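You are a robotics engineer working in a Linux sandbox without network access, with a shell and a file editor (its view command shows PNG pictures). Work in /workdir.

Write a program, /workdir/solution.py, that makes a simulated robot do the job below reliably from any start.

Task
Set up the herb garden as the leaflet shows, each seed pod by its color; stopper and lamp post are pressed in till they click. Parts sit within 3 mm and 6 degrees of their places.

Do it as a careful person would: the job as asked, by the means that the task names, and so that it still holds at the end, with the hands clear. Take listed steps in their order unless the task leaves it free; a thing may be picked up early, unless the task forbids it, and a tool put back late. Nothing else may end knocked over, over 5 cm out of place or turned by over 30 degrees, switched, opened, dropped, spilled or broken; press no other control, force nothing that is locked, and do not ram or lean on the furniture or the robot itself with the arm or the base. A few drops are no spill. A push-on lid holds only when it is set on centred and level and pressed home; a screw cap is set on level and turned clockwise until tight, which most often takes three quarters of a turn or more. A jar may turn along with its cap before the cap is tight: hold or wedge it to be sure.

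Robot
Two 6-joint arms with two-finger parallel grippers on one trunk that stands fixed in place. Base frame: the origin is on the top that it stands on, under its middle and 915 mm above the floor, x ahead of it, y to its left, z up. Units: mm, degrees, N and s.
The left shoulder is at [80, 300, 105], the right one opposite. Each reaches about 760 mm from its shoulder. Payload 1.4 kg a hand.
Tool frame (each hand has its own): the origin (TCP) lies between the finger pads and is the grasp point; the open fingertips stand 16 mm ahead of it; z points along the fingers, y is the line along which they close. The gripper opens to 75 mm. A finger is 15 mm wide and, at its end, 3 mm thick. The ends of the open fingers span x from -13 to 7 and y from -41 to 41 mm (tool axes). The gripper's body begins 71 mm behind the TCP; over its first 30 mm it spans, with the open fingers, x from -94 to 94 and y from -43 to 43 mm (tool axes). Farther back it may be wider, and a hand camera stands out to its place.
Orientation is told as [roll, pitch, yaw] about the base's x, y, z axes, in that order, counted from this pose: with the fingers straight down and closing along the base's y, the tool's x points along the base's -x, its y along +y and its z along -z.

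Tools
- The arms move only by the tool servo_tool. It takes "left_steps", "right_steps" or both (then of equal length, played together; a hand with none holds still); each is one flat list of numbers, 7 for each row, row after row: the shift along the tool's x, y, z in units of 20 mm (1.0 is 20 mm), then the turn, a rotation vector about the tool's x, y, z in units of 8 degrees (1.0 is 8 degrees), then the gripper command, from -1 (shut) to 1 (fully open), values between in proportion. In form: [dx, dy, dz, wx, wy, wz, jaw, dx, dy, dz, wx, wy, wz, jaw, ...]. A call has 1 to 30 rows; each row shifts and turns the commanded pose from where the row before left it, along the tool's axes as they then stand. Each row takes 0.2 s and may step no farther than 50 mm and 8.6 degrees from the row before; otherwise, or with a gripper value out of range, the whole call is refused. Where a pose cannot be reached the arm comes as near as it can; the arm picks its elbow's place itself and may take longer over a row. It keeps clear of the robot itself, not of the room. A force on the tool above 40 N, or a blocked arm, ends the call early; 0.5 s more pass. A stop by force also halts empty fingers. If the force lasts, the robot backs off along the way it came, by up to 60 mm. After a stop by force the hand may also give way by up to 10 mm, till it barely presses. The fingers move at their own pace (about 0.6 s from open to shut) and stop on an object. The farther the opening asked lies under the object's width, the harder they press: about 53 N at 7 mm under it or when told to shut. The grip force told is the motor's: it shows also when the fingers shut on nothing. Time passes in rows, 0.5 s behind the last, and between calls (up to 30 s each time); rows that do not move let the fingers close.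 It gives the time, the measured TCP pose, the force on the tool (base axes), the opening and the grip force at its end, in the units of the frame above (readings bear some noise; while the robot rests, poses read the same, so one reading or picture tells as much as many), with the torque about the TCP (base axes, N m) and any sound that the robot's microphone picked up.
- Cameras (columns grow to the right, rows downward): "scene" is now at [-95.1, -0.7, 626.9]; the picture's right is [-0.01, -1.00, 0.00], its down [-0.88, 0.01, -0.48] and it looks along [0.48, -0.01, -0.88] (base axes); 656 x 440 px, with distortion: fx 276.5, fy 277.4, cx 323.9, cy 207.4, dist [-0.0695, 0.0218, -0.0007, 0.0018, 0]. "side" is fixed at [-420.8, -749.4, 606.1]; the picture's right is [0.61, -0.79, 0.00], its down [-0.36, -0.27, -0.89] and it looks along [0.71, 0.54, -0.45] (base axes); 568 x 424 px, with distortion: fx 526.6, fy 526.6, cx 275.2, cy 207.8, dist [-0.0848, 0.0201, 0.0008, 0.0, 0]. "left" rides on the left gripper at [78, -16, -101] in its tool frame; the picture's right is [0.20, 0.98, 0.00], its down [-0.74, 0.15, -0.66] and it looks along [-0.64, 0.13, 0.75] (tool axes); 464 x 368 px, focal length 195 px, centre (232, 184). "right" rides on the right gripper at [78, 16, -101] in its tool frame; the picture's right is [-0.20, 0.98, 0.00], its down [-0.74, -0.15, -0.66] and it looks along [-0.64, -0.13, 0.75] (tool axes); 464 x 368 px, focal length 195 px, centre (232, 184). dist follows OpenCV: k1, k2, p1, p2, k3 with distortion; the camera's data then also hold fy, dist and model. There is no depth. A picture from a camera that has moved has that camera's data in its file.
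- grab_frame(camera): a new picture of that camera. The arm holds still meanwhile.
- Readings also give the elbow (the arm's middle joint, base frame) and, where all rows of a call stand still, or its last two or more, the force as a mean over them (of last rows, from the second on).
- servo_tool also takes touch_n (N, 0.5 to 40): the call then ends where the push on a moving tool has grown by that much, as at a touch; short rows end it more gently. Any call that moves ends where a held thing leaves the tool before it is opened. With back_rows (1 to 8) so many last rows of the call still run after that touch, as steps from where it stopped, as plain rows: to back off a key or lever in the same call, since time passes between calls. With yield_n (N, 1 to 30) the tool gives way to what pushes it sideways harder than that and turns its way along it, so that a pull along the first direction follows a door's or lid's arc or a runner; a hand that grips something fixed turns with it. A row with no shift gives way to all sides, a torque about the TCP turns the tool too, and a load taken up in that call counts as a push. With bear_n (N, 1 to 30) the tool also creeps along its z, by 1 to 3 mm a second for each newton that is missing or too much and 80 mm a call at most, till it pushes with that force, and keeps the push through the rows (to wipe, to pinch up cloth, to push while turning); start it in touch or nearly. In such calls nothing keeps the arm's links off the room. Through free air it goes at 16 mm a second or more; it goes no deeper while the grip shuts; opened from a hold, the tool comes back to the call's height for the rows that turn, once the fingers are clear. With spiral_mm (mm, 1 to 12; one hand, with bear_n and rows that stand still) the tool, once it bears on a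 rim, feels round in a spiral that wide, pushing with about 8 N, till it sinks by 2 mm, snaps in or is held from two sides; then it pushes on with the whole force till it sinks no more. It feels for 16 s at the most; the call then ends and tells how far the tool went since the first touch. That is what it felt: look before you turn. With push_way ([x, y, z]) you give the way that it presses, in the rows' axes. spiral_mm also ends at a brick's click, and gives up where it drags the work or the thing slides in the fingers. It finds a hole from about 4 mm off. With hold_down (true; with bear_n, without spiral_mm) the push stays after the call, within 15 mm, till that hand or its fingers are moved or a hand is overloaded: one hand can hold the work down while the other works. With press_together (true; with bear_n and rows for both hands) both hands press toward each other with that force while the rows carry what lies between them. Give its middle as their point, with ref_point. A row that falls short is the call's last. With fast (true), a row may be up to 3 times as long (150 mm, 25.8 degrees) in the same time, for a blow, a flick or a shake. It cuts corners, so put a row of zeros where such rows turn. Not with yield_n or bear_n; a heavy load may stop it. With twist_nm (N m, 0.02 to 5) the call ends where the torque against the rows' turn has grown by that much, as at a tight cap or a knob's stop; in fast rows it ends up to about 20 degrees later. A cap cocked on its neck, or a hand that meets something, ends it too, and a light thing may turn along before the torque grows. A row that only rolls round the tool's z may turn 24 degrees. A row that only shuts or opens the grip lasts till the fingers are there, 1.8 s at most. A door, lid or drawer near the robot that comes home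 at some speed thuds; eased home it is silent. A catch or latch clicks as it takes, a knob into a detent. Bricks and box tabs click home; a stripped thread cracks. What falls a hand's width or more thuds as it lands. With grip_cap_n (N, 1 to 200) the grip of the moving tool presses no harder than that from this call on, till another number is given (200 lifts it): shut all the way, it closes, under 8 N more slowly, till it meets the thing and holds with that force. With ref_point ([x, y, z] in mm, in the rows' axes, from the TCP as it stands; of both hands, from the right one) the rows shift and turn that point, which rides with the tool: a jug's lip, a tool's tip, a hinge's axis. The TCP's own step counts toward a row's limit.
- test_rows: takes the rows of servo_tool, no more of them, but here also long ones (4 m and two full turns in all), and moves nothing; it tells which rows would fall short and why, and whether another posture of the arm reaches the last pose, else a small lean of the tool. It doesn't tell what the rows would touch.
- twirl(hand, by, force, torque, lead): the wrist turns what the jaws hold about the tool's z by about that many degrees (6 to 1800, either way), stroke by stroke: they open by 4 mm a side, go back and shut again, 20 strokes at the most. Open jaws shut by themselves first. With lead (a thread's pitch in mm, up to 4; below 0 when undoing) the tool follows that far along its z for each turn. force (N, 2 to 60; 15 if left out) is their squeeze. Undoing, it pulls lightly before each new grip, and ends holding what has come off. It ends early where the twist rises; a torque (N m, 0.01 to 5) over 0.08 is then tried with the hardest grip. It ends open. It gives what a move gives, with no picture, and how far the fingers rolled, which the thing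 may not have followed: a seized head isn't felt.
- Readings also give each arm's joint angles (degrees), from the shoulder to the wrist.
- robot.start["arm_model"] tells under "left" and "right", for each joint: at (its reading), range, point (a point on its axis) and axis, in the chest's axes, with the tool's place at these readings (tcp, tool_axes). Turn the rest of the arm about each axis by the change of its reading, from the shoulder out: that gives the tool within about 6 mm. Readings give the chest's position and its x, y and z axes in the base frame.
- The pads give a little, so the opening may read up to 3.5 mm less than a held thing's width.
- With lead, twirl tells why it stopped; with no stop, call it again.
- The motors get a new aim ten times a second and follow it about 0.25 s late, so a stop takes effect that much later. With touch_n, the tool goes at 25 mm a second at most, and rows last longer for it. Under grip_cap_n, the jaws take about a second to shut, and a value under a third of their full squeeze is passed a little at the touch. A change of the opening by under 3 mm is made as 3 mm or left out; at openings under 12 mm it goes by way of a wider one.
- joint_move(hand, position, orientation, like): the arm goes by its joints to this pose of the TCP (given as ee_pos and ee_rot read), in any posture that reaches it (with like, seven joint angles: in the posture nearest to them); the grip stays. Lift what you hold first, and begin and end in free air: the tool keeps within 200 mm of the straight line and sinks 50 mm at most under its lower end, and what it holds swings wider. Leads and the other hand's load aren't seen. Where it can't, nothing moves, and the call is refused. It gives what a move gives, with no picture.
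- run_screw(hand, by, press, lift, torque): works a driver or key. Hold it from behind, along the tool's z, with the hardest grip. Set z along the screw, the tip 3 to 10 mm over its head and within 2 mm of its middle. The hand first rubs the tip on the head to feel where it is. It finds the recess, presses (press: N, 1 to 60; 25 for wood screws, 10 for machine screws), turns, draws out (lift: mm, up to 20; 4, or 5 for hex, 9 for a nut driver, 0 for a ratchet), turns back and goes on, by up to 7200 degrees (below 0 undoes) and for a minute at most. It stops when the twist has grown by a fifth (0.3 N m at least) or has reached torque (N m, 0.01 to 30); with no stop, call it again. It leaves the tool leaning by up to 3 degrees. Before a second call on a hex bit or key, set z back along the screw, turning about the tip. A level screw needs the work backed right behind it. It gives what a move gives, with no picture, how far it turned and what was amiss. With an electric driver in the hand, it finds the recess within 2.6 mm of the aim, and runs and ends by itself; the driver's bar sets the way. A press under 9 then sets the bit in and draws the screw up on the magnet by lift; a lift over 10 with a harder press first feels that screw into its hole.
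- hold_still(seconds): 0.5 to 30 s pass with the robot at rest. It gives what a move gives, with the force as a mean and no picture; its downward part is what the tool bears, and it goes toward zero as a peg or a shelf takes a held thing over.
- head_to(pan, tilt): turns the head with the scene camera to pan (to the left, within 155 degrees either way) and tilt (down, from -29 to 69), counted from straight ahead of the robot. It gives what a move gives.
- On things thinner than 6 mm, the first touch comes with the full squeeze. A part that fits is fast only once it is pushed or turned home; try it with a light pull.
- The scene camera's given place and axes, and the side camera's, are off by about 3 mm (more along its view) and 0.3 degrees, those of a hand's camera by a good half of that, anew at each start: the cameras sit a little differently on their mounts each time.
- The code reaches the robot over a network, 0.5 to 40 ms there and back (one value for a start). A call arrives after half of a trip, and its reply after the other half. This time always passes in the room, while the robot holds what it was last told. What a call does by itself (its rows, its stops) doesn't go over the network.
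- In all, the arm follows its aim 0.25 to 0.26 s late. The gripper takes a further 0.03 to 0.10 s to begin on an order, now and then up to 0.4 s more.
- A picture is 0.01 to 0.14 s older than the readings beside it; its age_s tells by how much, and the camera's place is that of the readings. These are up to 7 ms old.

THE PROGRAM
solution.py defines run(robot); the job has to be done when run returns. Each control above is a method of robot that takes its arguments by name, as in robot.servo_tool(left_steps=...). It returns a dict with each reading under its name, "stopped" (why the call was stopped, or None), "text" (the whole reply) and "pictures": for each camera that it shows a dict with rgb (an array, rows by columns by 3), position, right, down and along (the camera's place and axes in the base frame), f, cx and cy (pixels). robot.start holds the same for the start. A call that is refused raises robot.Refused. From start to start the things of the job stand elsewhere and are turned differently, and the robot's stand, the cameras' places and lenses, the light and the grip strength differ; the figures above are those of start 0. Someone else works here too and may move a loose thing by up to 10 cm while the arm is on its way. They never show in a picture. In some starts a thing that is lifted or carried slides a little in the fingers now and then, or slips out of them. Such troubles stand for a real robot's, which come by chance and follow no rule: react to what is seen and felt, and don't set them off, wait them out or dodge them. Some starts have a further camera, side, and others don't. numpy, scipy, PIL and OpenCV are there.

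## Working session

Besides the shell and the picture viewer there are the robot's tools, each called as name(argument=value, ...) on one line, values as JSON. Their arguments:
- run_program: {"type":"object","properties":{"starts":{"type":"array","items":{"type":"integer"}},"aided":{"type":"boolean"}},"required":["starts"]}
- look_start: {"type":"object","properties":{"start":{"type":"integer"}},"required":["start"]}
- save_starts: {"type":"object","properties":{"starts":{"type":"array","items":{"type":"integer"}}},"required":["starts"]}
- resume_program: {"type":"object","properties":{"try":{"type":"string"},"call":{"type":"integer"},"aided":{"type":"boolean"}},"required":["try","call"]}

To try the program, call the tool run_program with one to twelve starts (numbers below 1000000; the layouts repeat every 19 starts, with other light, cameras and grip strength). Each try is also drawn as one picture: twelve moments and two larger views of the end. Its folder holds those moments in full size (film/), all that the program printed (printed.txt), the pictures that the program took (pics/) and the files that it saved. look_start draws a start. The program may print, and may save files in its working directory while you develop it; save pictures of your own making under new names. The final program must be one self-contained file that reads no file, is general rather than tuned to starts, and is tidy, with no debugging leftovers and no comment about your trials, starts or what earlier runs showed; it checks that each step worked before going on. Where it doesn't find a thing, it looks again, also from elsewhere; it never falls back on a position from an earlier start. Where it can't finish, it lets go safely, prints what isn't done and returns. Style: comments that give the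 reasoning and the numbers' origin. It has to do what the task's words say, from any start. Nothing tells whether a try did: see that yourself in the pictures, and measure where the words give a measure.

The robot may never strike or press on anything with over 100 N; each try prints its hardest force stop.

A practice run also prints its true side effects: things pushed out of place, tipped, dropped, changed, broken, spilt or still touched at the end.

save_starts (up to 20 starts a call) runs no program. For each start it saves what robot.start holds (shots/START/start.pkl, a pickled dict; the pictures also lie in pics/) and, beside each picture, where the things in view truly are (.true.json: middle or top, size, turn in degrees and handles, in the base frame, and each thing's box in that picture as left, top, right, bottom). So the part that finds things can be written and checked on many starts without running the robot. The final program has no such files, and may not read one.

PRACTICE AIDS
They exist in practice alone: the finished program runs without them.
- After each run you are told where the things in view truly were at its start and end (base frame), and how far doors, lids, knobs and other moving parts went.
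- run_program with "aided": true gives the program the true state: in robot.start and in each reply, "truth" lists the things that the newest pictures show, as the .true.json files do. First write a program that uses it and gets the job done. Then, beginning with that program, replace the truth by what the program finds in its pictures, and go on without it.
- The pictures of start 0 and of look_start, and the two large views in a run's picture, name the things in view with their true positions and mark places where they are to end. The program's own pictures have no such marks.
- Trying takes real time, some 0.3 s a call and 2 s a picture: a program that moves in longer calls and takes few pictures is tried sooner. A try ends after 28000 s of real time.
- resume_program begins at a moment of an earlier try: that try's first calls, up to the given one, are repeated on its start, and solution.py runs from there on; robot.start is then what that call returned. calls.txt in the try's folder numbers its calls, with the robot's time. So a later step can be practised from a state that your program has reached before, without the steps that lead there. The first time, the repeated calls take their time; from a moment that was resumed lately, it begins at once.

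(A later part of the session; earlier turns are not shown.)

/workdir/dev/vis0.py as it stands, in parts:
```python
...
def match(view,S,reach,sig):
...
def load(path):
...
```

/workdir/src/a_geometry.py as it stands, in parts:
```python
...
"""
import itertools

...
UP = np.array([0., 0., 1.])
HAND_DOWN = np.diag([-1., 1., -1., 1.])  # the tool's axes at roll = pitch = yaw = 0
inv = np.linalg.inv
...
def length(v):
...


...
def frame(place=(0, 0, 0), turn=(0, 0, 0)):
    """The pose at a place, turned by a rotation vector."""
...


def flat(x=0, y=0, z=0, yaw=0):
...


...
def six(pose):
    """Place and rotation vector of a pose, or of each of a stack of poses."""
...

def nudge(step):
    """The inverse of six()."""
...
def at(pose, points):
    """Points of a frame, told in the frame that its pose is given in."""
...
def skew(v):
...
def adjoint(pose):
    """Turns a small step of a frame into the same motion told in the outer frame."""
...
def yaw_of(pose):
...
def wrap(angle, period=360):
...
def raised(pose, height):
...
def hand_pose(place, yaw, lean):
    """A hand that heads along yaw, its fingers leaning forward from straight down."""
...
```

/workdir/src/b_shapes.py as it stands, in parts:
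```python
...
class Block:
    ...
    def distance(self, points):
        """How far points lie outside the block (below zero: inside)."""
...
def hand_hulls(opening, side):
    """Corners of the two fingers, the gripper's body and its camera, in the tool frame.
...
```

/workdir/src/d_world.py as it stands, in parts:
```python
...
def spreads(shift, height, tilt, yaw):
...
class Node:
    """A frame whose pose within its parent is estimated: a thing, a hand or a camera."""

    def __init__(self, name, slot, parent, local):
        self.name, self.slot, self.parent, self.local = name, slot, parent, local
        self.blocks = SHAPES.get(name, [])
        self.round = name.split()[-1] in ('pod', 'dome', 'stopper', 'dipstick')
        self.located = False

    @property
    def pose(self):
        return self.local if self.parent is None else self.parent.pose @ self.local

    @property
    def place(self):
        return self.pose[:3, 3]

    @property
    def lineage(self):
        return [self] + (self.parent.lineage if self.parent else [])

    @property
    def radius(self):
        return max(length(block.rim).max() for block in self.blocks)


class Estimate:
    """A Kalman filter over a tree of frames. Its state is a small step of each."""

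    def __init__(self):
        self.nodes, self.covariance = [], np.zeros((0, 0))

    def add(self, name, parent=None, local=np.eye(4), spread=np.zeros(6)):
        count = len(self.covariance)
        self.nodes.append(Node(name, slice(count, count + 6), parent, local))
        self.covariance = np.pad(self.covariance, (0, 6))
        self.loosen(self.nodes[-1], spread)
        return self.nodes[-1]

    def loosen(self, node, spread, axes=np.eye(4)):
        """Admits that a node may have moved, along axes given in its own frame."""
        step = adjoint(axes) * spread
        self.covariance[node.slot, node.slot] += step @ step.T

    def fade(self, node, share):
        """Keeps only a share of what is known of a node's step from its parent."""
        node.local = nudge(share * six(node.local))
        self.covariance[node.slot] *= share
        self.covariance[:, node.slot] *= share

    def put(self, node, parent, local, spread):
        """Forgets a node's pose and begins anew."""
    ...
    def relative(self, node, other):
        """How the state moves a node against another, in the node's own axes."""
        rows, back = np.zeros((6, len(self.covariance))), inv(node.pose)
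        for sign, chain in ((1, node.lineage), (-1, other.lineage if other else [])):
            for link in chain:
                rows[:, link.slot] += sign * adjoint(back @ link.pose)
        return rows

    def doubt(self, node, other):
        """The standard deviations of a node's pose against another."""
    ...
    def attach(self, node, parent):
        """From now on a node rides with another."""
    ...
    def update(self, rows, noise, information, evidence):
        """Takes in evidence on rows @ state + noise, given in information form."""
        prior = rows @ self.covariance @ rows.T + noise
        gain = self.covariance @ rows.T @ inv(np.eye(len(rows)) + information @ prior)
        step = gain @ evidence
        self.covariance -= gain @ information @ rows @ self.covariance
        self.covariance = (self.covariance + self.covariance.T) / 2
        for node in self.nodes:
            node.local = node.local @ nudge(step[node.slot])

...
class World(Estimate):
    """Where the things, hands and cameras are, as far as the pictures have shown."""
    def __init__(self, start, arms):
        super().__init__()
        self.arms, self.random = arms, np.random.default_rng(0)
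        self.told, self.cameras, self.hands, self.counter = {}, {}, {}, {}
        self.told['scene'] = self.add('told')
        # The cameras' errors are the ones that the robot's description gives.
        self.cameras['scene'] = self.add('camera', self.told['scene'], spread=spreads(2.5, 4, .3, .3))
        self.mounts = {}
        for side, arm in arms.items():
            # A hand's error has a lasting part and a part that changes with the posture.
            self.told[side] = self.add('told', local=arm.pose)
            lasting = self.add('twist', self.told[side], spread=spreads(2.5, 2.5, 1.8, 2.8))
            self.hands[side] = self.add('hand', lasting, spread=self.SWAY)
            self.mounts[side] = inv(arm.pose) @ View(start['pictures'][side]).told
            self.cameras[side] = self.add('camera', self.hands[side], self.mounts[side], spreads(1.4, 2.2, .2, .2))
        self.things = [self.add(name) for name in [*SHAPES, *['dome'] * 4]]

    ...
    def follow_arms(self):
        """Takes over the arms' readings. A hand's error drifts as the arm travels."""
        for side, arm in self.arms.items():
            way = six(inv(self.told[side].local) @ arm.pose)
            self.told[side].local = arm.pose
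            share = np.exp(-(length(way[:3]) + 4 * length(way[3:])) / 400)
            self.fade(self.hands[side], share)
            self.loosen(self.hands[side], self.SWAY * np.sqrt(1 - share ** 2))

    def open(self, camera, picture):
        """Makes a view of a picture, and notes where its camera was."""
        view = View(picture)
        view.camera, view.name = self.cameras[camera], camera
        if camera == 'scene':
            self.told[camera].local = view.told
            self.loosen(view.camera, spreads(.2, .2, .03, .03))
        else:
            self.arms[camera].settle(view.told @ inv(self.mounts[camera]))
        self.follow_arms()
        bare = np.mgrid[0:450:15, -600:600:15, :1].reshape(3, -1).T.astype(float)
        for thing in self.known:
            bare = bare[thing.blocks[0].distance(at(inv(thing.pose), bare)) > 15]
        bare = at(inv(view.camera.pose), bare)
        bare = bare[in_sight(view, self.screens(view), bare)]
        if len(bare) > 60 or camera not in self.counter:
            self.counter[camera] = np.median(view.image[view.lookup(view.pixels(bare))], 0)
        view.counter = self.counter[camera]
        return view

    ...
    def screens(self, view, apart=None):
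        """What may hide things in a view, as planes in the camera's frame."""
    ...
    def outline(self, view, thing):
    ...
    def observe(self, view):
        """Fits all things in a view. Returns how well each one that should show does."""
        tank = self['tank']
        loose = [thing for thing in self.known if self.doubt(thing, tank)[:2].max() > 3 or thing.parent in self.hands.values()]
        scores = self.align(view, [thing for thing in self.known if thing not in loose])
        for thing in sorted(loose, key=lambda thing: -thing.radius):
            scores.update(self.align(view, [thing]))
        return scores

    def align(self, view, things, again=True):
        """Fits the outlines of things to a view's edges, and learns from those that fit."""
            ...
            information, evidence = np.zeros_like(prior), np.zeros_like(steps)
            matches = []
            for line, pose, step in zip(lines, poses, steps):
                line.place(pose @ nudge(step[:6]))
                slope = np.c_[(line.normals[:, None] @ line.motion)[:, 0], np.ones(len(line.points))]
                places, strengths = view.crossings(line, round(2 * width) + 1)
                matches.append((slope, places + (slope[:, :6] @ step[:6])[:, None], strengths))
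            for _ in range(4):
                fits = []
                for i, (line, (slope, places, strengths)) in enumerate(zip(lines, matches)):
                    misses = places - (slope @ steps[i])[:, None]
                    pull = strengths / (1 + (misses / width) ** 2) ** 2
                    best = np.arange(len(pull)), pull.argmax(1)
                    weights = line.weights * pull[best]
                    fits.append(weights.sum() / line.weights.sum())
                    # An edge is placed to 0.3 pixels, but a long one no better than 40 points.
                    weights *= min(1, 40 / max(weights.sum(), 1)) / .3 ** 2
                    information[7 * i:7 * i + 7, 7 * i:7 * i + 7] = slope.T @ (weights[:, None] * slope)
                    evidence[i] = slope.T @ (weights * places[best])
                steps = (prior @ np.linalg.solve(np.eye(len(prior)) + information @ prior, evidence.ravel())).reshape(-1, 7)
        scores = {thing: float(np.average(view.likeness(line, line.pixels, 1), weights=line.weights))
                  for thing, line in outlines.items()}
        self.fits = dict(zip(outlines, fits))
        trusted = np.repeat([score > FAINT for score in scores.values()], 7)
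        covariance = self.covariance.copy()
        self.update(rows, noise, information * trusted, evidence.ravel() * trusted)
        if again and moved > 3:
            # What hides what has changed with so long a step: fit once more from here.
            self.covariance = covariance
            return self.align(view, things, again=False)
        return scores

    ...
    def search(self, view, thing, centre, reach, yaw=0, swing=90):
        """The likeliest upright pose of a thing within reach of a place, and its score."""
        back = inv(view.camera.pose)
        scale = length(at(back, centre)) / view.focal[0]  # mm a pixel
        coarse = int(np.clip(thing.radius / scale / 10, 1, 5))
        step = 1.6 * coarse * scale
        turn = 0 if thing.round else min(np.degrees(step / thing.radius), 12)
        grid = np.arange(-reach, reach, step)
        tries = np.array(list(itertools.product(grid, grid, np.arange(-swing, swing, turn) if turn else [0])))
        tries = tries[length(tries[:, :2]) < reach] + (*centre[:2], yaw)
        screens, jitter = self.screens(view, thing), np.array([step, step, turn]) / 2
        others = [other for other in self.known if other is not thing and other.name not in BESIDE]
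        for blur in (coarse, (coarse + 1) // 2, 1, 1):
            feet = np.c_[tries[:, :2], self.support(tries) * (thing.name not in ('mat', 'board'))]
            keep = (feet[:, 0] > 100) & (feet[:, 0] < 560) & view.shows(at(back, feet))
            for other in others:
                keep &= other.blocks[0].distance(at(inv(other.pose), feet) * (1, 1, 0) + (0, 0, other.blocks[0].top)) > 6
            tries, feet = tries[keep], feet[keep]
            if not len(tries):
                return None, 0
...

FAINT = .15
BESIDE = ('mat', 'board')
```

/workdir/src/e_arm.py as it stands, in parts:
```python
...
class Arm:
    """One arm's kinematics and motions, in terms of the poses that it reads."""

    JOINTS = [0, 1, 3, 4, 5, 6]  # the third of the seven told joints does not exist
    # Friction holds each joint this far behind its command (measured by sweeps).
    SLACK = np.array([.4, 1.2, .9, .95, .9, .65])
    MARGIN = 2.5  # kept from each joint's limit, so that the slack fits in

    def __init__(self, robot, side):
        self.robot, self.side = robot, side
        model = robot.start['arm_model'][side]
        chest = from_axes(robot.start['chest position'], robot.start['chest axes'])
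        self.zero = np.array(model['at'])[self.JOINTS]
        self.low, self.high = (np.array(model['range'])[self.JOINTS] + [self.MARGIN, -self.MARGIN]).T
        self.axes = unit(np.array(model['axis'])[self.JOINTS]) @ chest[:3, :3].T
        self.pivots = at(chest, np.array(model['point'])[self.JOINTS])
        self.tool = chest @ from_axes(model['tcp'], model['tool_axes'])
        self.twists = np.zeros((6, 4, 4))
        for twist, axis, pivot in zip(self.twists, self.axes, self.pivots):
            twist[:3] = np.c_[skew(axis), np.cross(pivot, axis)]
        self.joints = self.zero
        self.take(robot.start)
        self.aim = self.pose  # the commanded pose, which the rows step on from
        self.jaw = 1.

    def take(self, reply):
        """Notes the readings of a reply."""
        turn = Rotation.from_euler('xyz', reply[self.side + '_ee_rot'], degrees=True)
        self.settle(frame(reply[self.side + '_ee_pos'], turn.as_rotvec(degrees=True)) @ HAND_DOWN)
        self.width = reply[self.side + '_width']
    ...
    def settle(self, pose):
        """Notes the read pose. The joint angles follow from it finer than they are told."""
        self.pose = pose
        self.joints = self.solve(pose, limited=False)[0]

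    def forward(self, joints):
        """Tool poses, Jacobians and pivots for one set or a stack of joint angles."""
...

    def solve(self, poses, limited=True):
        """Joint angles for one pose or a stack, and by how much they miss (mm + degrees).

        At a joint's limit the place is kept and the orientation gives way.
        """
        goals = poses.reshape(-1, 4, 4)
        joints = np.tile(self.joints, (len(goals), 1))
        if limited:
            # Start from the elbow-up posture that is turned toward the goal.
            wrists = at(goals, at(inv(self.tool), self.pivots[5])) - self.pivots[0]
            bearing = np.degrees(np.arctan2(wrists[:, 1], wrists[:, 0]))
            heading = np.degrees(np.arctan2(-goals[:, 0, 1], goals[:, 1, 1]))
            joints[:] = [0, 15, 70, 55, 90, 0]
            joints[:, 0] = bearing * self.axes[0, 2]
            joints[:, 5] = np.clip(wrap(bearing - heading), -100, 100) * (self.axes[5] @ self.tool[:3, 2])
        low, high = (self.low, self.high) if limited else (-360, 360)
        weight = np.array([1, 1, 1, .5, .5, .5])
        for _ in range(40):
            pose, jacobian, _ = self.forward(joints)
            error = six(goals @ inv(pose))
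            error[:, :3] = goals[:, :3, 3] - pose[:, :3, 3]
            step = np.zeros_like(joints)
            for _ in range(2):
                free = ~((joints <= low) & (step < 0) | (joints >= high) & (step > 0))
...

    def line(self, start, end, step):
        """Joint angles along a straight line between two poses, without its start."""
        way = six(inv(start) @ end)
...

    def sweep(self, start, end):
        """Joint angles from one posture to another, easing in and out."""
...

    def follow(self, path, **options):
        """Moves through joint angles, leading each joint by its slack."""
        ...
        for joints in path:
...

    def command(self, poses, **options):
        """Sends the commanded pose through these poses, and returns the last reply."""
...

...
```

View /workdir/v/a.png

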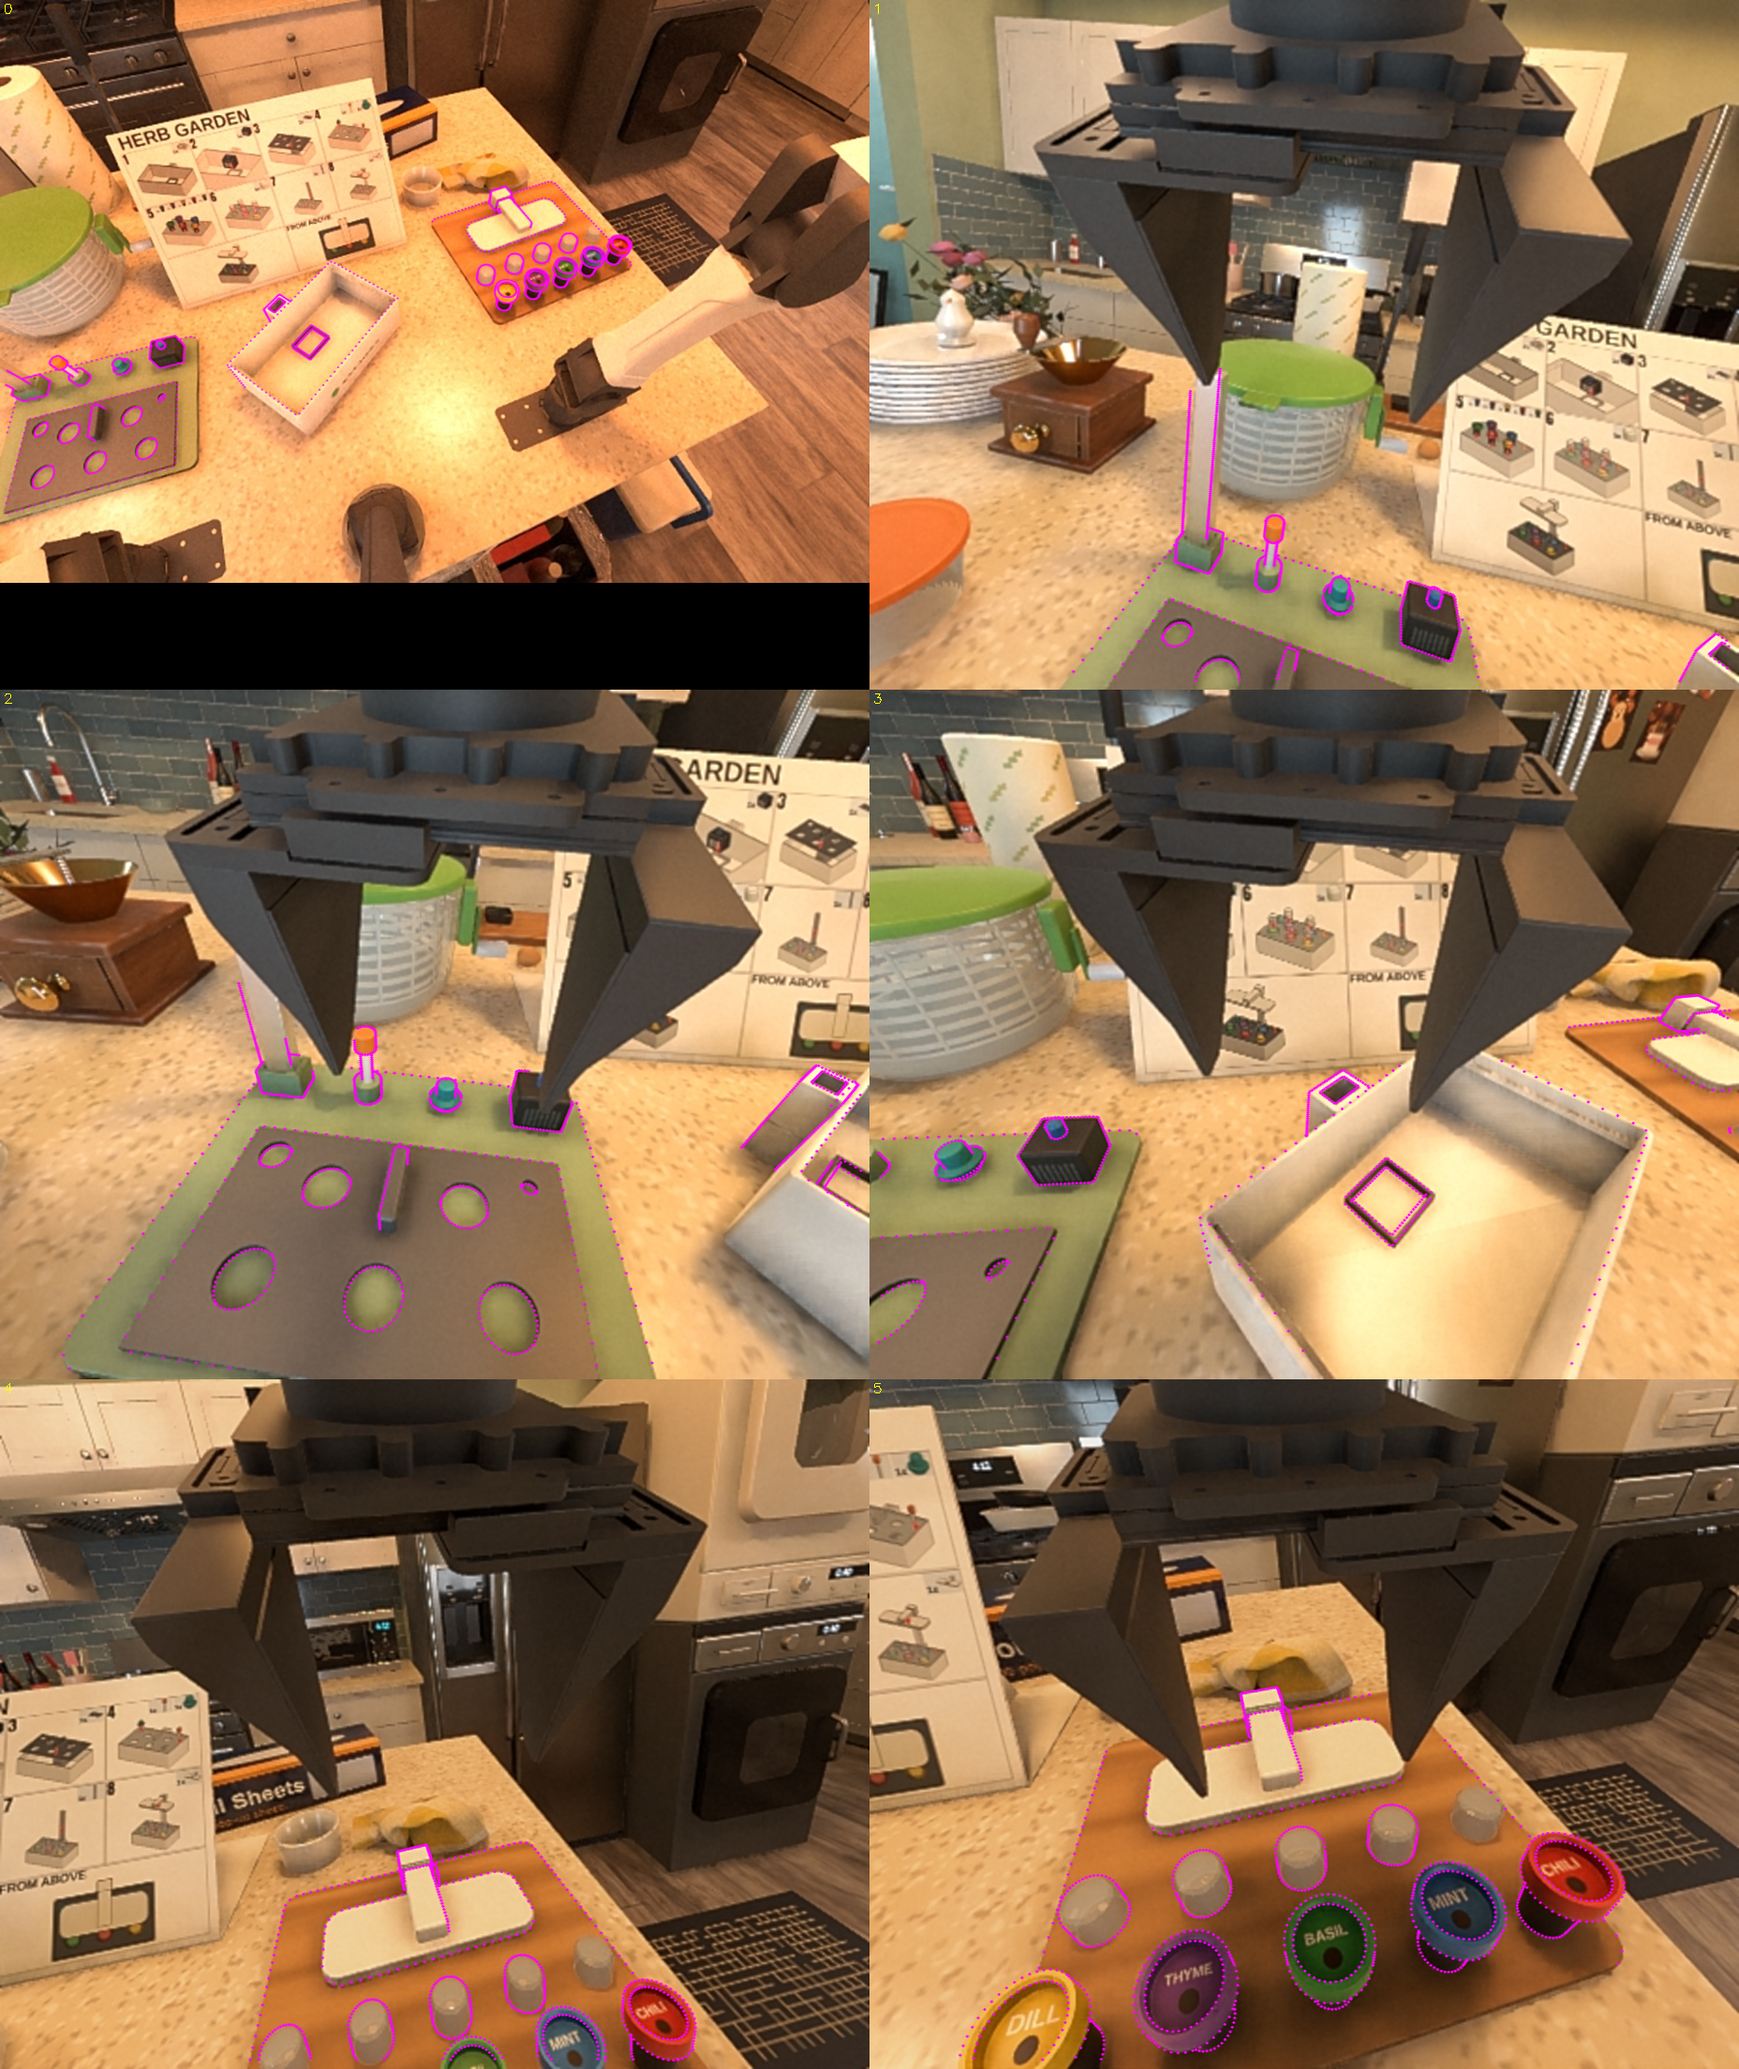

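```bash
cd /workdir; python - <<'E'
s=open('src/d_world.py').read()
s=s.replace('''        self.located = False

    @property
    def pose(self):''','''        self.located = False
        self.basis = np.eye(6)  # turns the node's six unknowns into a step of its pose

    def shift(self, step):
        self.local = self.local @ nudge(step)

    @property
    def pose(self):''')
s=s.replace('''class Estimate:
''','''class Joints(Node):
    """An arm's tool frame. Its six unknowns are the errors of the joints' readings."""

    def __init__(self, name, slot, parent, local):
        super().__init__(name, slot, parent, local)
        self.arm, self.errors, self.read = None, np.zeros(6), local

    def shift(self, step):
        self.errors = self.errors + step
        self.local, jacobian, _ = self.arm.forward(self.arm.joints + self.errors)
        self.basis = np.kron(np.eye(2), self.local[:3, :3].T) @ jacobian


class Estimate:
''')
s=s.replace('''    def add(self, name, parent=None, local=np.eye(4), spread=np.zeros(6)):''','''    def add(self, name, parent=None, local=np.eye(4), spread=np.zeros(6), kind=Node):''')
s=s.replace("self.nodes.append(Node(name,","self.nodes.append(kind(name,")
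s=s.replace("sign * adjoint(back @ link.pose)","sign * adjoint(back @ link.pose) @ link.basis")
s=s.replace("            node.local = node.local @ nudge(step[node.slot])","            node.shift(step[node.slot])")
s=s.replace('''            self.told[side] = self.add('told', local=arm.pose)
            lasting = self.add('twist', self.told[side], spread=spreads(2.5, 2.5, 1.8, 2.8))
''','''            self.told[side] = self.add('joints', None, arm.pose, np.array([.7, .7, .7, 1.5, 1.5, 1.5]), Joints)
            self.told[side].arm = arm
            lasting = self.add('twist', self.told[side], spread=spreads(2.5, 2.5, 1.5, 2))
''')
s=s.replace('''            way = six(inv(self.told[side].local) @ arm.pose)
            self.told[side].local = arm.pose
''','''            way = six(inv(self.told[side].read) @ arm.pose)
            self.told[side].read = arm.pose
            self.told[side].shift(0)
''')
s=s.replace('''    def open(self, camera, picture):''','''    def joints_for(self, side, poses):
        """The joint angles to be read when a hand truly has these poses, and the misses."""
        arm, told = self.arms[side], self.told[side]
        poses = poses @ inv(self.hands[side].pose) @ told.pose
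        return arm.solve(arm.forward(arm.solve(poses, spare=-3)[0] - told.errors)[0])

    def hand_at(self, side, joints):
        """Where a hand truly is at these joint angles."""
        told = self.told[side]
        return self.arms[side].forward(joints + told.errors)[0] @ inv(told.pose) @ self.hands[side].pose

    def open(self, camera, picture):''')
s=s.replace('''        scores = self.align(view, [thing for thing in self.known if thing not in loose])
''','''        settled = [thing for thing in self.known if thing not in loose]
        for _ in range(3):
            scores = self.align(view, settled)
            if not scores or max(scores.values()) > FAINT or view.name == 'scene':
                break
            self.loosen(self.hands[view.name], 2 * self.SWAY)  # the hand is farther off than thought
''')
s=s.replace('''        self.fits = dict(zip(outlines, fits))
''','''        if np.average(list(scores.values()), weights=[line.weights.sum() for line in lines]) < CLEAR and len(lines) > 1:
            return dict.fromkeys(scores, 0.)  # the few that seem to fit do so by chance
''')
s=s.replace("                fits = []\n","").replace("                    fits.append(weights.sum() / line.weights.sum())\n","")
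s=s.replace("FAINT = .15","FAINT, CLEAR = .2, .33")
s=s.replace("""        screens, jitter = self.screens(view, thing), np.array([step, step, turn]) / 2
""","""        jitter = np.array([step, step, turn]) / 2
""")
open('src/d_world.py','w').write(s)

s=open('src/e_arm.py').read()
s=s.replace("""    # Friction holds each joint this far behind its command (measured by sweeps).
    SLACK = np.array([.4, 1.2, .9, .95, .9, .65])
    MARGIN = 2.5  # kept from each joint's limit, so that the slack fits in
""","")
s=s.replace("self.low, self.high = (np.array(model['range'])[self.JOINTS] + [self.MARGIN, -self.MARGIN]).T","self.limits = np.array(model['range'])[self.JOINTS].T")
s=s.replace("""        self.jaw = 1.

""","""        self.jaw = 1.
        # Friction holds each joint about this far behind its command, going down and
        # going up (measured by sweeps). The figures are kept up to date as it moves.
        self.slack = np.array([[-.4, -.7, -1.1, -.7, -.7, -.6], [.4, .8, .6, .7, .7, .6]])

""")
s=s.replace("def solve(self, poses, limited=True):","def solve(self, poses, spare=2.5):")
s=s.replace("""        At a joint's limit the place is kept and the orientation gives way.
""","""        Each joint keeps spare degrees from its limit, where the place is kept and the
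        orientation gives way. Without spare, the posture next to the present one is meant.
""")
s=s.replace("        if limited:\n","        if spare is not None:\n")
s=s.replace("low, high = (self.low, self.high) if limited else (-360, 360)","low, high = (-360, 360) if spare is None else self.limits + [[spare], [-spare]]")
s=s.replace("limited=False","spare=None")
i=s.index("    def follow(");j=s.index("    def command(")
s=s[:i]+'''    @property
    def lead(self):
        """How far each joint's command is ahead of it."""
        return self.solve(self.aim, spare=None)[0] - self.joints

    def follow(self, path, **options):
        """Moves through joint angles, leading each joint by its slack."""
        changes = np.diff([self.joints, *path], axis=0)
        lead, orders = self.lead, []
        for joints, change in zip(path, changes):
            # A joint that hardly moves keeps the lead that it has.
            lead = lead + (np.where(change > 0, *self.slack[::-1]) - lead) * np.clip(abs(change) / .06, 0, 1)
            orders.append(joints + lead)
        reply = self.command(self.forward(np.array(orders))[0], **options)
        if not reply['stopped'] and not options:
            change, lead = changes[-3:].sum(0), self.lead
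            for slack, way in zip(self.slack, (-1, 1)):
                slack += np.where(way * change > .25, (way * np.clip(way * lead, .1, 1.5) - slack) / 2, 0)
        return reply

    def trim(self, point, goal, tolerance):
        """Brings a frame that rides on the tool over a place and to a yaw.

        Shoulder and elbow start with a jerk of a millimetre or two, so they are left
        resting and the light wrist joints do it; the tilt that this costs is slight.
        """
        for _ in range(6):
            now = self.pose @ point
            error = np.r_[(goal - now)[:2, 3], wrap(yaw_of(goal) - yaw_of(now))]
            if length(error[:2]) < tolerance and abs(error[2]) < .4:
                break
            jacobian = self.forward(self.joints)[1][:, 3:]
            lever = (now - self.pose)[:3, 3]
            jacobian[:3] -= np.radians(skew(lever) @ jacobian[3:])
            change = np.r_[0, 0, 0, np.linalg.solve(jacobian[[0, 1, 5]], error).clip(-1.5, 1.5)]
            lead, middle, way = self.lead, self.slack.mean(0), np.sign(change)
            # Rather too little than too much: what is left over is added next time.
            push = way * np.maximum(way * lead, way * middle + .35)
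            rest = middle + np.clip(lead - middle, -.3, .3)
            order = self.joints + np.where(abs(change) > [1, 1, 1, .04, .04, .25], push + .85 * change, rest)
            self.command([self.forward(order)[0]] * 2)

'''+s[j:]
open('src/e_arm.py','w').write(s)
E
cat > src/f_job.py <<'E'


# ------------------------------------------------------------------- the job

class Step(NamedTuple):
    """How one part is put in."""
    part: str
    side: str          # the hand on whose side it is laid out
    base: str          # the thing that takes it
    seat: tuple        # where its foot comes to rest in that thing
    entry: float       # how far above the seat it meets the rim
    play: float        # how far off centre it still goes in
    hold: tuple        # where it is gripped: x, the fingertips' height, the top
    width: float       # between the fingers
    lean: float        # the hand's lean that suits it
    squeeze: float
    click: bool = False


STEPS = [
    Step('pump', 'left', 'tank', (CRADLE_X, 0, TANK_FLOOR), 5.2, .6, (-2, 16, 33.6), 39.5, 22, 40),
    Step('deck', 'left', 'tank', (0, 0, 71), 5, 1, (9, 7, 23), 9, 15, 50),
    Step('dipstick', 'left', 'deck', (*DIPSTICK_HOLE, DECK_TOP - 50), 50, .8, (0, 52, 66), 16, 20, 30),
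    Step('stopper', 'left', 'deck', (*STOPPER_HOLE, DECK_TOP - 6.3), 6.3, .6, (0, 11.5, 23), 16, 15, 50, True),
    *(Step(colour + ' pod', 'right', 'deck', (*POD_HOLES[colour], DECK_TOP - POD_RING), POD_RING, 2,
           (0, 35, POD_TOP), 38, 18, 15) for colour in ('purple', 'blue', 'green', 'red', 'yellow')),
    *(Step('dome', 'right', colour + ' pod', (0, 0, POD_FLOOR), POD_TOP - POD_FLOOR, 1,
           (0, 9, 20), 30, 18, 8) for colour in ('purple', 'blue', 'green', 'red', 'yellow')),
    Step('post', 'left', 'tank', (SOCKET_X, 0, 35), 40.5, .5, (0, POST_TOP - 40, POST_TOP), 23, 30, 50, True),
    Step('hood', 'right', 'post', (-SLEEVE_X, 0, POST_TOP - 30), 30, .5, (48, 13, 26.3), 30, 35, 50)]


class Trouble(Exception):
    """A step did not work out."""


def edge_points(corners, spacing=9):
    """Points along the edges of a convex hull."""
    pairs = {tuple(sorted(pair)) for face in ConvexHull(corners).simplices for pair in itertools.combinations(face, 2)}
    return np.vstack([np.linspace(corners[a], corners[b], int(length(corners[a] - corners[b]) / spacing) + 2)
                      for a, b in sorted(pairs)])


class Gardener:
    def __init__(self, robot):
        self.robot = robot
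        self.arms = {side: Arm(robot, side) for side in ('left', 'right')}
        self.world = World(robot.start, self.arms)
        self.done = []

    # ---- seeing

    def look(self, camera):
        """Takes a picture and learns from it. The view's scores tell what showed."""
        view = self.world.open(camera, self.robot.grab_frame(camera=camera)['pictures'][camera])
        view.scores = self.world.observe(view)
        return view

    def spot(self, view, thing, centre, reach, **turn):
        """Searches a view for a thing that stands loose. Returns whether it is found."""
        thing.located = False
        pose, score = self.world.search(view, thing, np.array(centre, float), reach, **turn)
        note('   spot', thing.name, '%.2f' % score, six(pose) if pose is not None else None)
        if score > CLEAR:
            if thing.round:
                pose = flat(*pose[:3, 3], self.tray_yaw(thing))
            self.world.put(thing, None, pose, spreads(4, .3, .1, 0 if thing.round else 4))
            thing.located = self.world.align(view, [thing]).get(thing, 0) > FAINT
        return thing.located

    def tray_yaw(self, thing):
        board = self.world['board']
        return yaw_of(board.pose) if board.located else 0

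    def survey(self):
        """Finds everything from above, with the arms out of the way."""
        world = self.world
        for side in self.arms:
            self.park(side)
        for side, tray, sign in (('left', world['mat'], 1), ('right', world['board'], -1)):
            self.robot.head_to(pan=24 * sign, tilt=52)
            view = self.look('scene')
            if not world['tank'].located:
                self.spot(view, world['tank'], (300, 0, 0), 300)
            self.spot(view, tray, (300, 380 * sign, 0), 300)
            names = [step.part for step in STEPS if step.side == side]
            for thing in sorted(world.things, key=lambda thing: -thing.radius):
                if thing.name in STANDS and thing.name in names:
                    world.put(thing, tray, flat(*STANDS[thing.name], TRAY_TOP), spreads(.5, .3, .5, 0 if thing.round else 1))
                elif thing.name in names:
                    self.spot(view, thing, tray.place, 220)
        self.robot.head_to(pan=0, tilt=55)

    # ---- moving

    def hand(self, side):
        self.world.follow_arms()
        return self.world.hands[side].pose

    def held(self, side):
        return [thing for thing in self.world.known if thing.parent is self.world.hands[side]]

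    def body(self, side, opening):
        """Points all over a hand and what it holds, in the tool frame."""
        points = [edge_points(hull) for hull in hand_hulls(opening, side)]
        for thing in self.held(side):
            points += [at(thing.local, block.rim[::2] + height * UP)
                       for block in thing.blocks for height in (block.bottom, block.top)]
        return np.vstack(points)

    def clearance(self, poses, points, apart=()):
        """How far points that ride on each of these poses stay from the known things."""
        points = at(poses, points)
        room = points[..., 2].min(-1)
        for thing in self.world.known:
            if thing not in apart and thing.parent not in self.world.hands.values():
                local = at(inv(thing.pose), points)
                for block in thing.blocks:
                    if block.solid:
                        room = np.minimum(room, block.distance(local).min(-1))
        return room

    def line(self, side, start, end, step):
        """Joint angles that take a hand along a straight line, without its start."""
        way = six(inv(start) @ end)
        count = int(max(length(way[:3]) / step, length(way[3:]) / 4)) + 1
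        return self.world.joints_for(side, np.array([start @ nudge(way * (i + 1) / count) for i in range(count)]))[0]

    def glide(self, side, goal, step=8, **options):
        """Moves a hand straight to a pose."""
        reply = self.arms[side].follow(self.line(side, self.hand(side), goal, step), **options)
        note('   glide', six(inv(goal) @ self.hand(side)), self.arms[side].force, reply['stopped'] or '')
        return reply

    def travel(self, side, goal):
        """Takes a hand up, across and down to a pose, as low as is safe."""
        arm, start = self.arms[side], self.hand(side)
        points, plans = self.body(side, arm.width), []
        for height in (0, 120, 150, 180, 220, 260, 300, 340):
            height = max(height, start[2, 3], goal[2, 3])
            up = self.line(side, start, raised(start, height - start[2, 3]), 15)
            above = raised(goal, height - goal[2, 3])
            across = arm.sweep(up[-1], self.world.joints_for(side, above)[0])
            room = self.clearance(self.world.hand_at(side, across), points).min()
            plans.append((min(room, 18), -height, np.vstack([up, across, self.line(side, above, goal, 12)])))
            if room > 18:
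                break
        room, height, path = max(plans, key=lambda plan: plan[:2])
        reply = arm.follow(path)
        note('   travel', side, goal[:3, 3], 'room %.0f at %.0f' % (room, -height), six(inv(goal) @ self.hand(side)), reply['stopped'] or '')
        if reply['stopped']:
            raise Trouble('the arm was stopped on its way: ' + reply['stopped'])

    def around(self, side, bearing, radius):
        """A pose high over everything, at a bearing from an arm's shoulder."""
        place = at(flat(*self.arms[side].pivots[0, :2], yaw=bearing), (radius, 0, 300))
        return hand_pose(place, bearing, 40)

    def park(self, side):
        """Swings an arm out to its side, where it hides nothing from the head's camera."""
        arm, aside = self.arms[side], 105 if side == 'left' else -105
        out = arm.pose[:2, 3] - arm.pivots[0, :2]
        stops = [self.around(side, np.degrees(np.arctan2(out[1], out[0])), 300),
                 self.around(side, aside, 300), self.around(side, aside, 430)]
        stops = [arm.joints, *arm.solve(np.array(stops))[0]]
        arm.follow(np.vstack([arm.sweep(a, b) for a, b in zip(stops, stops[1:])]))

    # ---- handling a part

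    def seat(self, step):
        return self.world[step.base].pose @ flat(*step.seat)

    def plan(self, step, part):
        """Chooses the grip (the hand's pose in the part's frame) and the turn at the seat."""
        side, (x, tip, top) = step.side, step.hold
        turns = np.arange(-90, 91, 15) if part.round else [0]
        spins = turns if part.round and 'pod' not in part.name else [0]
        points = self.body(side, step.width + 2 * GAP)[::2]
        options = []
        for lean in step.lean + np.array([-10, -5, 0, 5, 10, 15, 20]):
            # The middle of what the pads cover lies on the part's middle.
            sine, cosine = np.sin(np.radians(lean)), np.cos(np.radians(lean))
            pad = -1, 0, (8 * sine + 16 * cosine - (top - tip) / 2) / cosine
            grips = np.array([flat(yaw=turn) @ hand_pose((x, 0, (tip + top) / 2), 0, lean) @ inv(frame(pad)) for turn in turns])
            costs = []
            for pose, rise in ((part.pose, step.entry if part.name in STANDS else 0), (self.seat(step), step.entry)):
                poses = np.array([pose @ grips, raised(pose, min(rise, 40) + 25) @ grips])
                joints, miss = self.world.joints_for(side, poses)
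                spare = np.minimum(*(abs(joints - limit) for limit in self.arms[side].limits)).min((0, 2))
                room = self.clearance(poses[0], points, [part, self.world[step.base]] if pose is not part.pose and 'tank' != step.base else [part])
                costs.append(miss.max(0) * 5 + (8 - spare).clip(0) + (8 - room).clip(0) ** 2 / 4 + (joints[0, :, 5] / 50) ** 2)
            for i, j in itertools.product(range(len(turns)), repeat=2):
                if i == j or len(spins) > 1:
                    options.append((costs[0][i] + costs[1][j] + abs(lean - step.lean) / 5, lean, turns[i], turns[j] - turns[i], grips[i]))
        cost, lean, turn, spin, grip = min(options, key=lambda option: option[0])
        note('   plan cost %.1f lean %d turn %d spin %d' % (cost, lean, turn, spin))
        return grip, spin

    def pick(self, step, part):
        side, arm, world = step.side, self.arms[step.side], self.world
        grip, spin = self.plan(step, part)
        arm.jaw = float(min((step.width + 2 * GAP + 12) / 37.5 - 1, 1))
        clear = max(block.top for block in part.blocks) - step.hold[1] + 20
        self.travel(side, raised(part.pose @ grip, clear + 25))
        world.loosen(part, spreads(1, .1, 0, 0 if part.round else 1))
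        view = self.look(side)
        if view.scores.get(part, 0) < FAINT:
            raise Trouble('not where it was')
        arm.jaw = float((step.width + 2 * GAP) / 37.5 - 1)
        self.glide(side, raised(part.pose @ grip, clear - 12), 5)
        self.look(side)
        self.centre(side, np.eye(4), part.pose @ grip, 1.)
        self.glide(side, part.pose @ grip, 3)
        for _ in range(2):
            miss = (part.pose @ grip - self.hand(side))[:3, 3]
            if abs(miss[2]) > 1.5:
                self.glide(side, part.pose @ grip, 1)
        self.centre(side, np.eye(4), part.pose @ grip, .7)
        arm.grip(0, grip_cap_n=step.squeeze)
        note('   width', arm.width)
        # The closing fingers centre the part and square it up.
        world.loosen(part, np.array([.4, 2, .1, .3, .3, 0 if part.round else 2]), inv(part.pose) @ flat(*part.place, yaw_of(self.hand(side))))
        self.look(side)
        world.attach(part, world.hands[side])
        note('   in hand', six(inv(part.local) @ inv(grip)), world.doubt(part, world.hands[side]))
        if abs(arm.width - step.width + 1) > 4:
            raise Trouble('the fingers missed it')
        self.glide(side, raised(self.hand(side), 40), 4)
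        world.loosen(part, spreads(.15, .15, .2, .1))
        self.look(side)
        return spin

    def centre(self, side, point, goal, tolerance):
        """Trims a frame that rides on a hand to lie over a pose, by the arm's readings."""
        arm = self.arms[side]
        arm.trim(inv(arm.pose) @ self.hand(side) @ point, goal, tolerance)

    def offset(self, step, part):
        """The part's pose against its seat, taken at the end that goes in."""
        nose = flat(SLEEVE_X if part.name == 'hood' else 0)
        seat = self.seat(step)
        if part.round:
            seat = seat @ flat(yaw=yaw_of(inv(seat) @ part.pose))
        return six(inv(seat @ nose) @ part.pose @ nose)

    def place(self, step, part, spin):
        side, arm, world = step.side, self.arms[step.side], self.world
        nose = flat(SLEEVE_X if part.name == 'hood' else 0)

        def over(height):
            return raised(self.seat(step) @ flat(yaw=spin), height) @ inv(part.local)

        def show(tag):
            note('  ', tag, self.offset(step, part), 'sd', world.doubt(part, world[step.base]))

        self.travel(side, over(step.entry + 22))
        self.look(side)
        if part.name in ('deck', 'post', 'hood'):
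            self.look('scene')
        show('hover')
        self.glide(side, over(step.entry + 12), 3)
        self.glide(side, over(step.entry + 4), 2)
        for _ in range(3):
            self.centre(side, part.local @ nose, over(0) @ part.local @ nose, step.play / 2)
            show('trimmed')
            self.look(side)
            show('seen')
            if length(self.offset(step, part)[:2]) < step.play * .7:
                break
        height = self.offset(step, part)[2]
        reply = self.glide(side, raised(self.hand(side), -height - 3), 1.5, touch_n=8)
        note(reply['text'].split('\n')[-1])
        show('down')
        self.look(side)
        show('seen')
        if self.offset(step, part)[2] > 2 or step.click:
            down = (-arm.aim[2, :3]).tolist()
            reply = arm.command([arm.aim] * 5, bear_n=25 if step.click else 10, spiral_mm=3, push_way=down)
            note(reply['text'])
            show('spiral')
            self.sync(side)
            self.look(side)
            show('seen')
        world.attach(part, world[step.base])
        arm.grip(step.width + 2 * GAP)
        world.loosen(part, spreads(1, 1.5, 1, 0 if part.round else 1))
        self.glide(side, raised(self.hand(side), max(block.top for block in part.blocks) - step.hold[1] + 15), 4)
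        self.look(side)
        show('released')

    def sync(self, side):
        """Sets an arm's command to where it is."""
        arm = self.arms[side]
        try:
            turn = Rotation.from_matrix((arm.pose @ HAND_DOWN)[:3, :3]).as_euler('xyz', degrees=True)
            pose = arm.pose
            arm.take(self.robot.joint_move(hand=side, position=pose[:3, 3].tolist(), orientation=turn.tolist()))
            arm.aim = pose
        except self.robot.Refused as e:
            note('sync refused', e)
            arm.aim = arm.pose

    def work(self):
        world = self.world
        if not self.done:
            for side in self.arms:
                self.sync(side)
            self.survey()
        for step in STEPS[len(self.done):]:
            checkpoint(self)
            note('==', step.part, step.base)
            other = 'left' if step.side == 'right' else 'right'
            if abs(self.hand(other)[1, 3]) < 250:
                self.travel(other, self.around(other, 0 if other == 'right' else -10, 230))
            if abs(self.hand(step.side)[1, 3]) > 650:
                self.travel(step.side, self.around(step.side, 60 if step.side == 'left' else -60, 260))
            parts = [thing for thing in world.things if thing.name == step.part and thing not in self.done]
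            part = max(parts, key=lambda thing: (thing.located, thing.place[1]))
            if not part.located:
                self.travel(step.side, hand_pose(world['board'].place + (-60, 0, 150), 0, 15))
                self.spot(self.look(step.side), part, world['board'].place, 200)
            spin = self.pick(step, part)
            self.place(step, part, spin)
            self.done.append(part)


GAP = 6


def run(robot):
    Gardener(robot).work()
E
sed -i 's/^import itertools$/import itertools\nfrom typing import NamedTuple/' src/a_geometry.py
python - <<'E'
s=open('/workdir/src/e_arm.py').read()
i=s.index("    def line(");j=s.index("    def sweep(")
open('/workdir/src/e_arm.py','w').write(s[:i]+s[j:])
E
cat > dev/hook.py <<'E'


# ---- development hook (not part of the final program)
import pickle as _pickle, time as _time, os as _os, traceback as _tb
np.set_printoptions(precision=1, suppress=True, linewidth=170)
_out = None
def note(*a):
    print(*a, file=_out, flush=True)
class _Pk(_pickle.Pickler):
    def persistent_id(s, o):
        if o is REC: return 'robot'
        if isinstance(o, type) and o.__name__ in globals() and globals()[o.__name__] is o and o.__module__ == Gardener.__module__: return 'c:' + o.__name__
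        if isinstance(o, Node) and 0: return None
        if type(o) is list and len(o) and type(o[0]) is Block: return 's:' + next(k for k, v in SHAPES.items() if v is o)
    def reducer_override(s, o):
        if type(o).__module__ == Gardener.__module__ and type(o).__name__ in ('Gardener', 'Arm', 'World', 'Node', 'Joints', 'Thing'):
            return object.__new__, (type(o),), o.__dict__
        return NotImplemented
class _Un(_pickle.Unpickler):
    def persistent_load(s, p): return REC if p == 'robot' else globals()[p[2:]] if p[0] == 'c' else SHAPES[p[2:]]
def checkpoint(g, tag=None):
    n = BASE + REC.n
    try:
        with open('state_%d.pkl' % n, 'wb') as f: _Pk(f).dump(g)
    except Exception as e: note('no checkpoint', e)
    note('## call', n, 't %.0f' % (_time.time() - T0))
    if STOP is not None and len(g.done) >= STOP: raise SystemExit
class _Rec:
    def __init__(s, robot):
        s.r = robot; s.start = robot.start; s.Refused = robot.Refused; s.n = 0; s.truth = None
        s.f = open('log.pkl', 'wb'); s.dump('start', {}, robot.start)
    def dump(s, name, k, r):
        r = dict(r)
        if r.get('pictures'):
            r['pictures'] = {c: {**p, 'rgb': cv2.imencode('.png', p['rgb'])[1]} for c, p in r['pictures'].items()}
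        _pickle.dump((name, k, r), s.f); s.f.flush()
    def __getattr__(s, name):
        def call(**k):
            s.n += 1
            r = getattr(s.r, name)(**k); s.dump(name, k, r)
            if name == 'grab_frame': s.truth = r.get('truth')
            extra = [l for l in r['text'].split('\n') if not l.startswith(('t:', 'left_', 'right_', 'chest', 'head pan', 'left joints', 'right joints'))]
            if extra and name != 'grab_frame': note('      text:', ' | '.join(extra)[:400])
            return r
        return call
_look = Gardener.look
def _seen(g, camera, *a, **k):
    v = _look(g, camera, *a, **k); n = BASE + REC.n
    note('   look %d %s' % (n, camera), ' '.join('%s %.2f' % (t.name.split()[0], s) for t, s in v.scores.items() if s < .45 or t.parent in g.world.hands.values()))
    im = cv2.resize(v.rgb[:, :, ::-1], None, fx=3, fy=3, interpolation=cv2.INTER_CUBIC)
    for t in g.world.known:
        for u in g.world.outline(v, t).pixels: cv2.circle(im, tuple(np.round(((u + .5) * 3 - .5) * 16).astype(int)), 14, (255, 0, 255), -1, cv2.LINE_AA, 4)
    _os.makedirs('ov', exist_ok=True); cv2.imwrite('ov/%d.jpg' % n, im if camera == 'scene' else im[::-1, ::-1])
    return v
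Gardener.look = _seen
_run = run
def run(robot):
    global _out, REC, T0, BASE
    _out = open('out.txt', 'w'); REC = _Rec(robot); T0 = _time.time(); c = _time.process_time(); BASE = 0
    try:
        if RESUME:
            BASE = int(RESUME.split('_')[-1][:-4]); g = _Un(open(RESUME, 'rb')).load(); g.work()
        else: _run(REC)
    except SystemExit: pass
    except Exception: note(_tb.format_exc()); print(_tb.format_exc()[-400:])
    finally: print('calls', REC.n, 'real %.0f cpu %.0f' % (_time.time() - T0, _time.process_time() - c))
E
cat > build.py <<'E'
#!/usr/bin/env python
# build.py [final] [stop=N] [resume=RUN:CALL]
import sys,glob,re
opt=dict(a.split('=') if '=' in a else (a,1) for a in sys.argv[1:])
s=''.join(open(f).read() for f in sorted(glob.glob('/workdir/src/[a-z]_*.py')))
if 'final' in opt:
    s=''.join(l for l in s.splitlines(True) if not re.match(r'\s*(note|checkpoint|show)\(',l))
else:
    res=None
    if 'resume' in opt:
        r,c=opt['resume'].split(':');res=glob.glob('/workdir/runs/%s*'%r)[0]+'/state_%s.pkl'%c
    s+=open('/workdir/dev/hook.py').read()+'STOP=%s\nRESUME=%r\n'%(opt.get('stop'),res)
open('/workdir/solution.py','w').write(s);compile(s,'solution.py','exec');print(len(s.splitlines()),'lines')
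E
python build.py stop=4
```

```text
1333 lines
```

run_program(starts=[0], aided=true)

```text
start 0: the program ran to its end; ended at 264 s after 183 calls; force stops 0; side effects: none; picture: runs/010_start0/film.png
truly, at the start (base frame, mm): herb garden tank middle [320.0, 60.0, 38.0], turned -88.0 degrees; water pump middle [352.0, 261.0, 32.0], turned -96.0 degrees; pod deck middle [248.0, 371.0, 21.0], turned -96.0 degrees; basil seed pod middle [262.0, -426.0, 33.0], turned -87.0 degrees; clear dome middle [319.0, -303.0, 23.0], turned -87.0 degrees; chili seed pod middle [268.0, -546.0, 33.0], turned -87.0 degrees; clear dome middle [322.0, -363.0, 23.0], turned -87.0 degrees; dill seed pod middle [256.0, -307.0, 33.0], turned -87.0 degrees; clear dome middle [325.0, -423.0, 23.0], turned -87.0 degrees; thyme seed pod middle [259.0, -366.0, 33.0], turned -87.0 degrees; clear dome middle [328.0, -483.0, 23.0], turned -87.0 degrees; mint seed pod middle [265.0, -486.0, 33.0], turned -87.0 degrees; clear dome middle [331.0, -543.0, 23.0], turned -87.0 degrees; orange dipstick middle [366.0, 400.0, 42.0], turned -96.0 degrees; grow lamp hood middle [432.0, -418.0, 26.0], turned -87.0 degrees; teal filler stopper middle [359.0, 335.0, 21.0], turned -96.0 degrees
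truly, at the end (base frame, mm): herb garden tank middle [320.0, 61.0, 38.0], turned -88.0 degrees; water pump middle [338.0, 61.0, 31.0], turned -88.0 degrees; pod deck middle [304.0, 64.0, 60.0], turned -88.0 degrees; basil seed pod middle [262.0, -426.0, 33.0], turned -87.0 degrees; clear dome middle [319.0, -303.0, 23.0], turned -87.0 degrees; chili seed pod middle [268.0, -546.0, 33.0], turned -87.0 degrees; clear dome middle [322.0, -363.0, 23.0], turned -87.0 degrees; dill seed pod middle [256.0, -307.0, 33.0], turned -87.0 degrees; clear dome middle [325.0, -423.0, 23.0], turned -87.0 degrees; thyme seed pod middle [259.0, -366.0, 33.0], turned -87.0 degrees; clear dome middle [328.0, -483.0, 23.0], turned -87.0 degrees; mint seed pod middle [265.0, -486.0, 33.0], turned -87.0 degrees; clear dome middle [331.0, -543.0, 23.0], turned -87.0 degrees; orange dipstick middle [417.0, -137.0, 7.0], turned -78.0 degrees; grow lamp hood middle [432.0, -418.0, 26.0], turned -87.0 degrees; teal filler stopper middle [345.0, 152.0, 44.0], turned -100.0 degrees
calls 183 real 344 cpu 29
```

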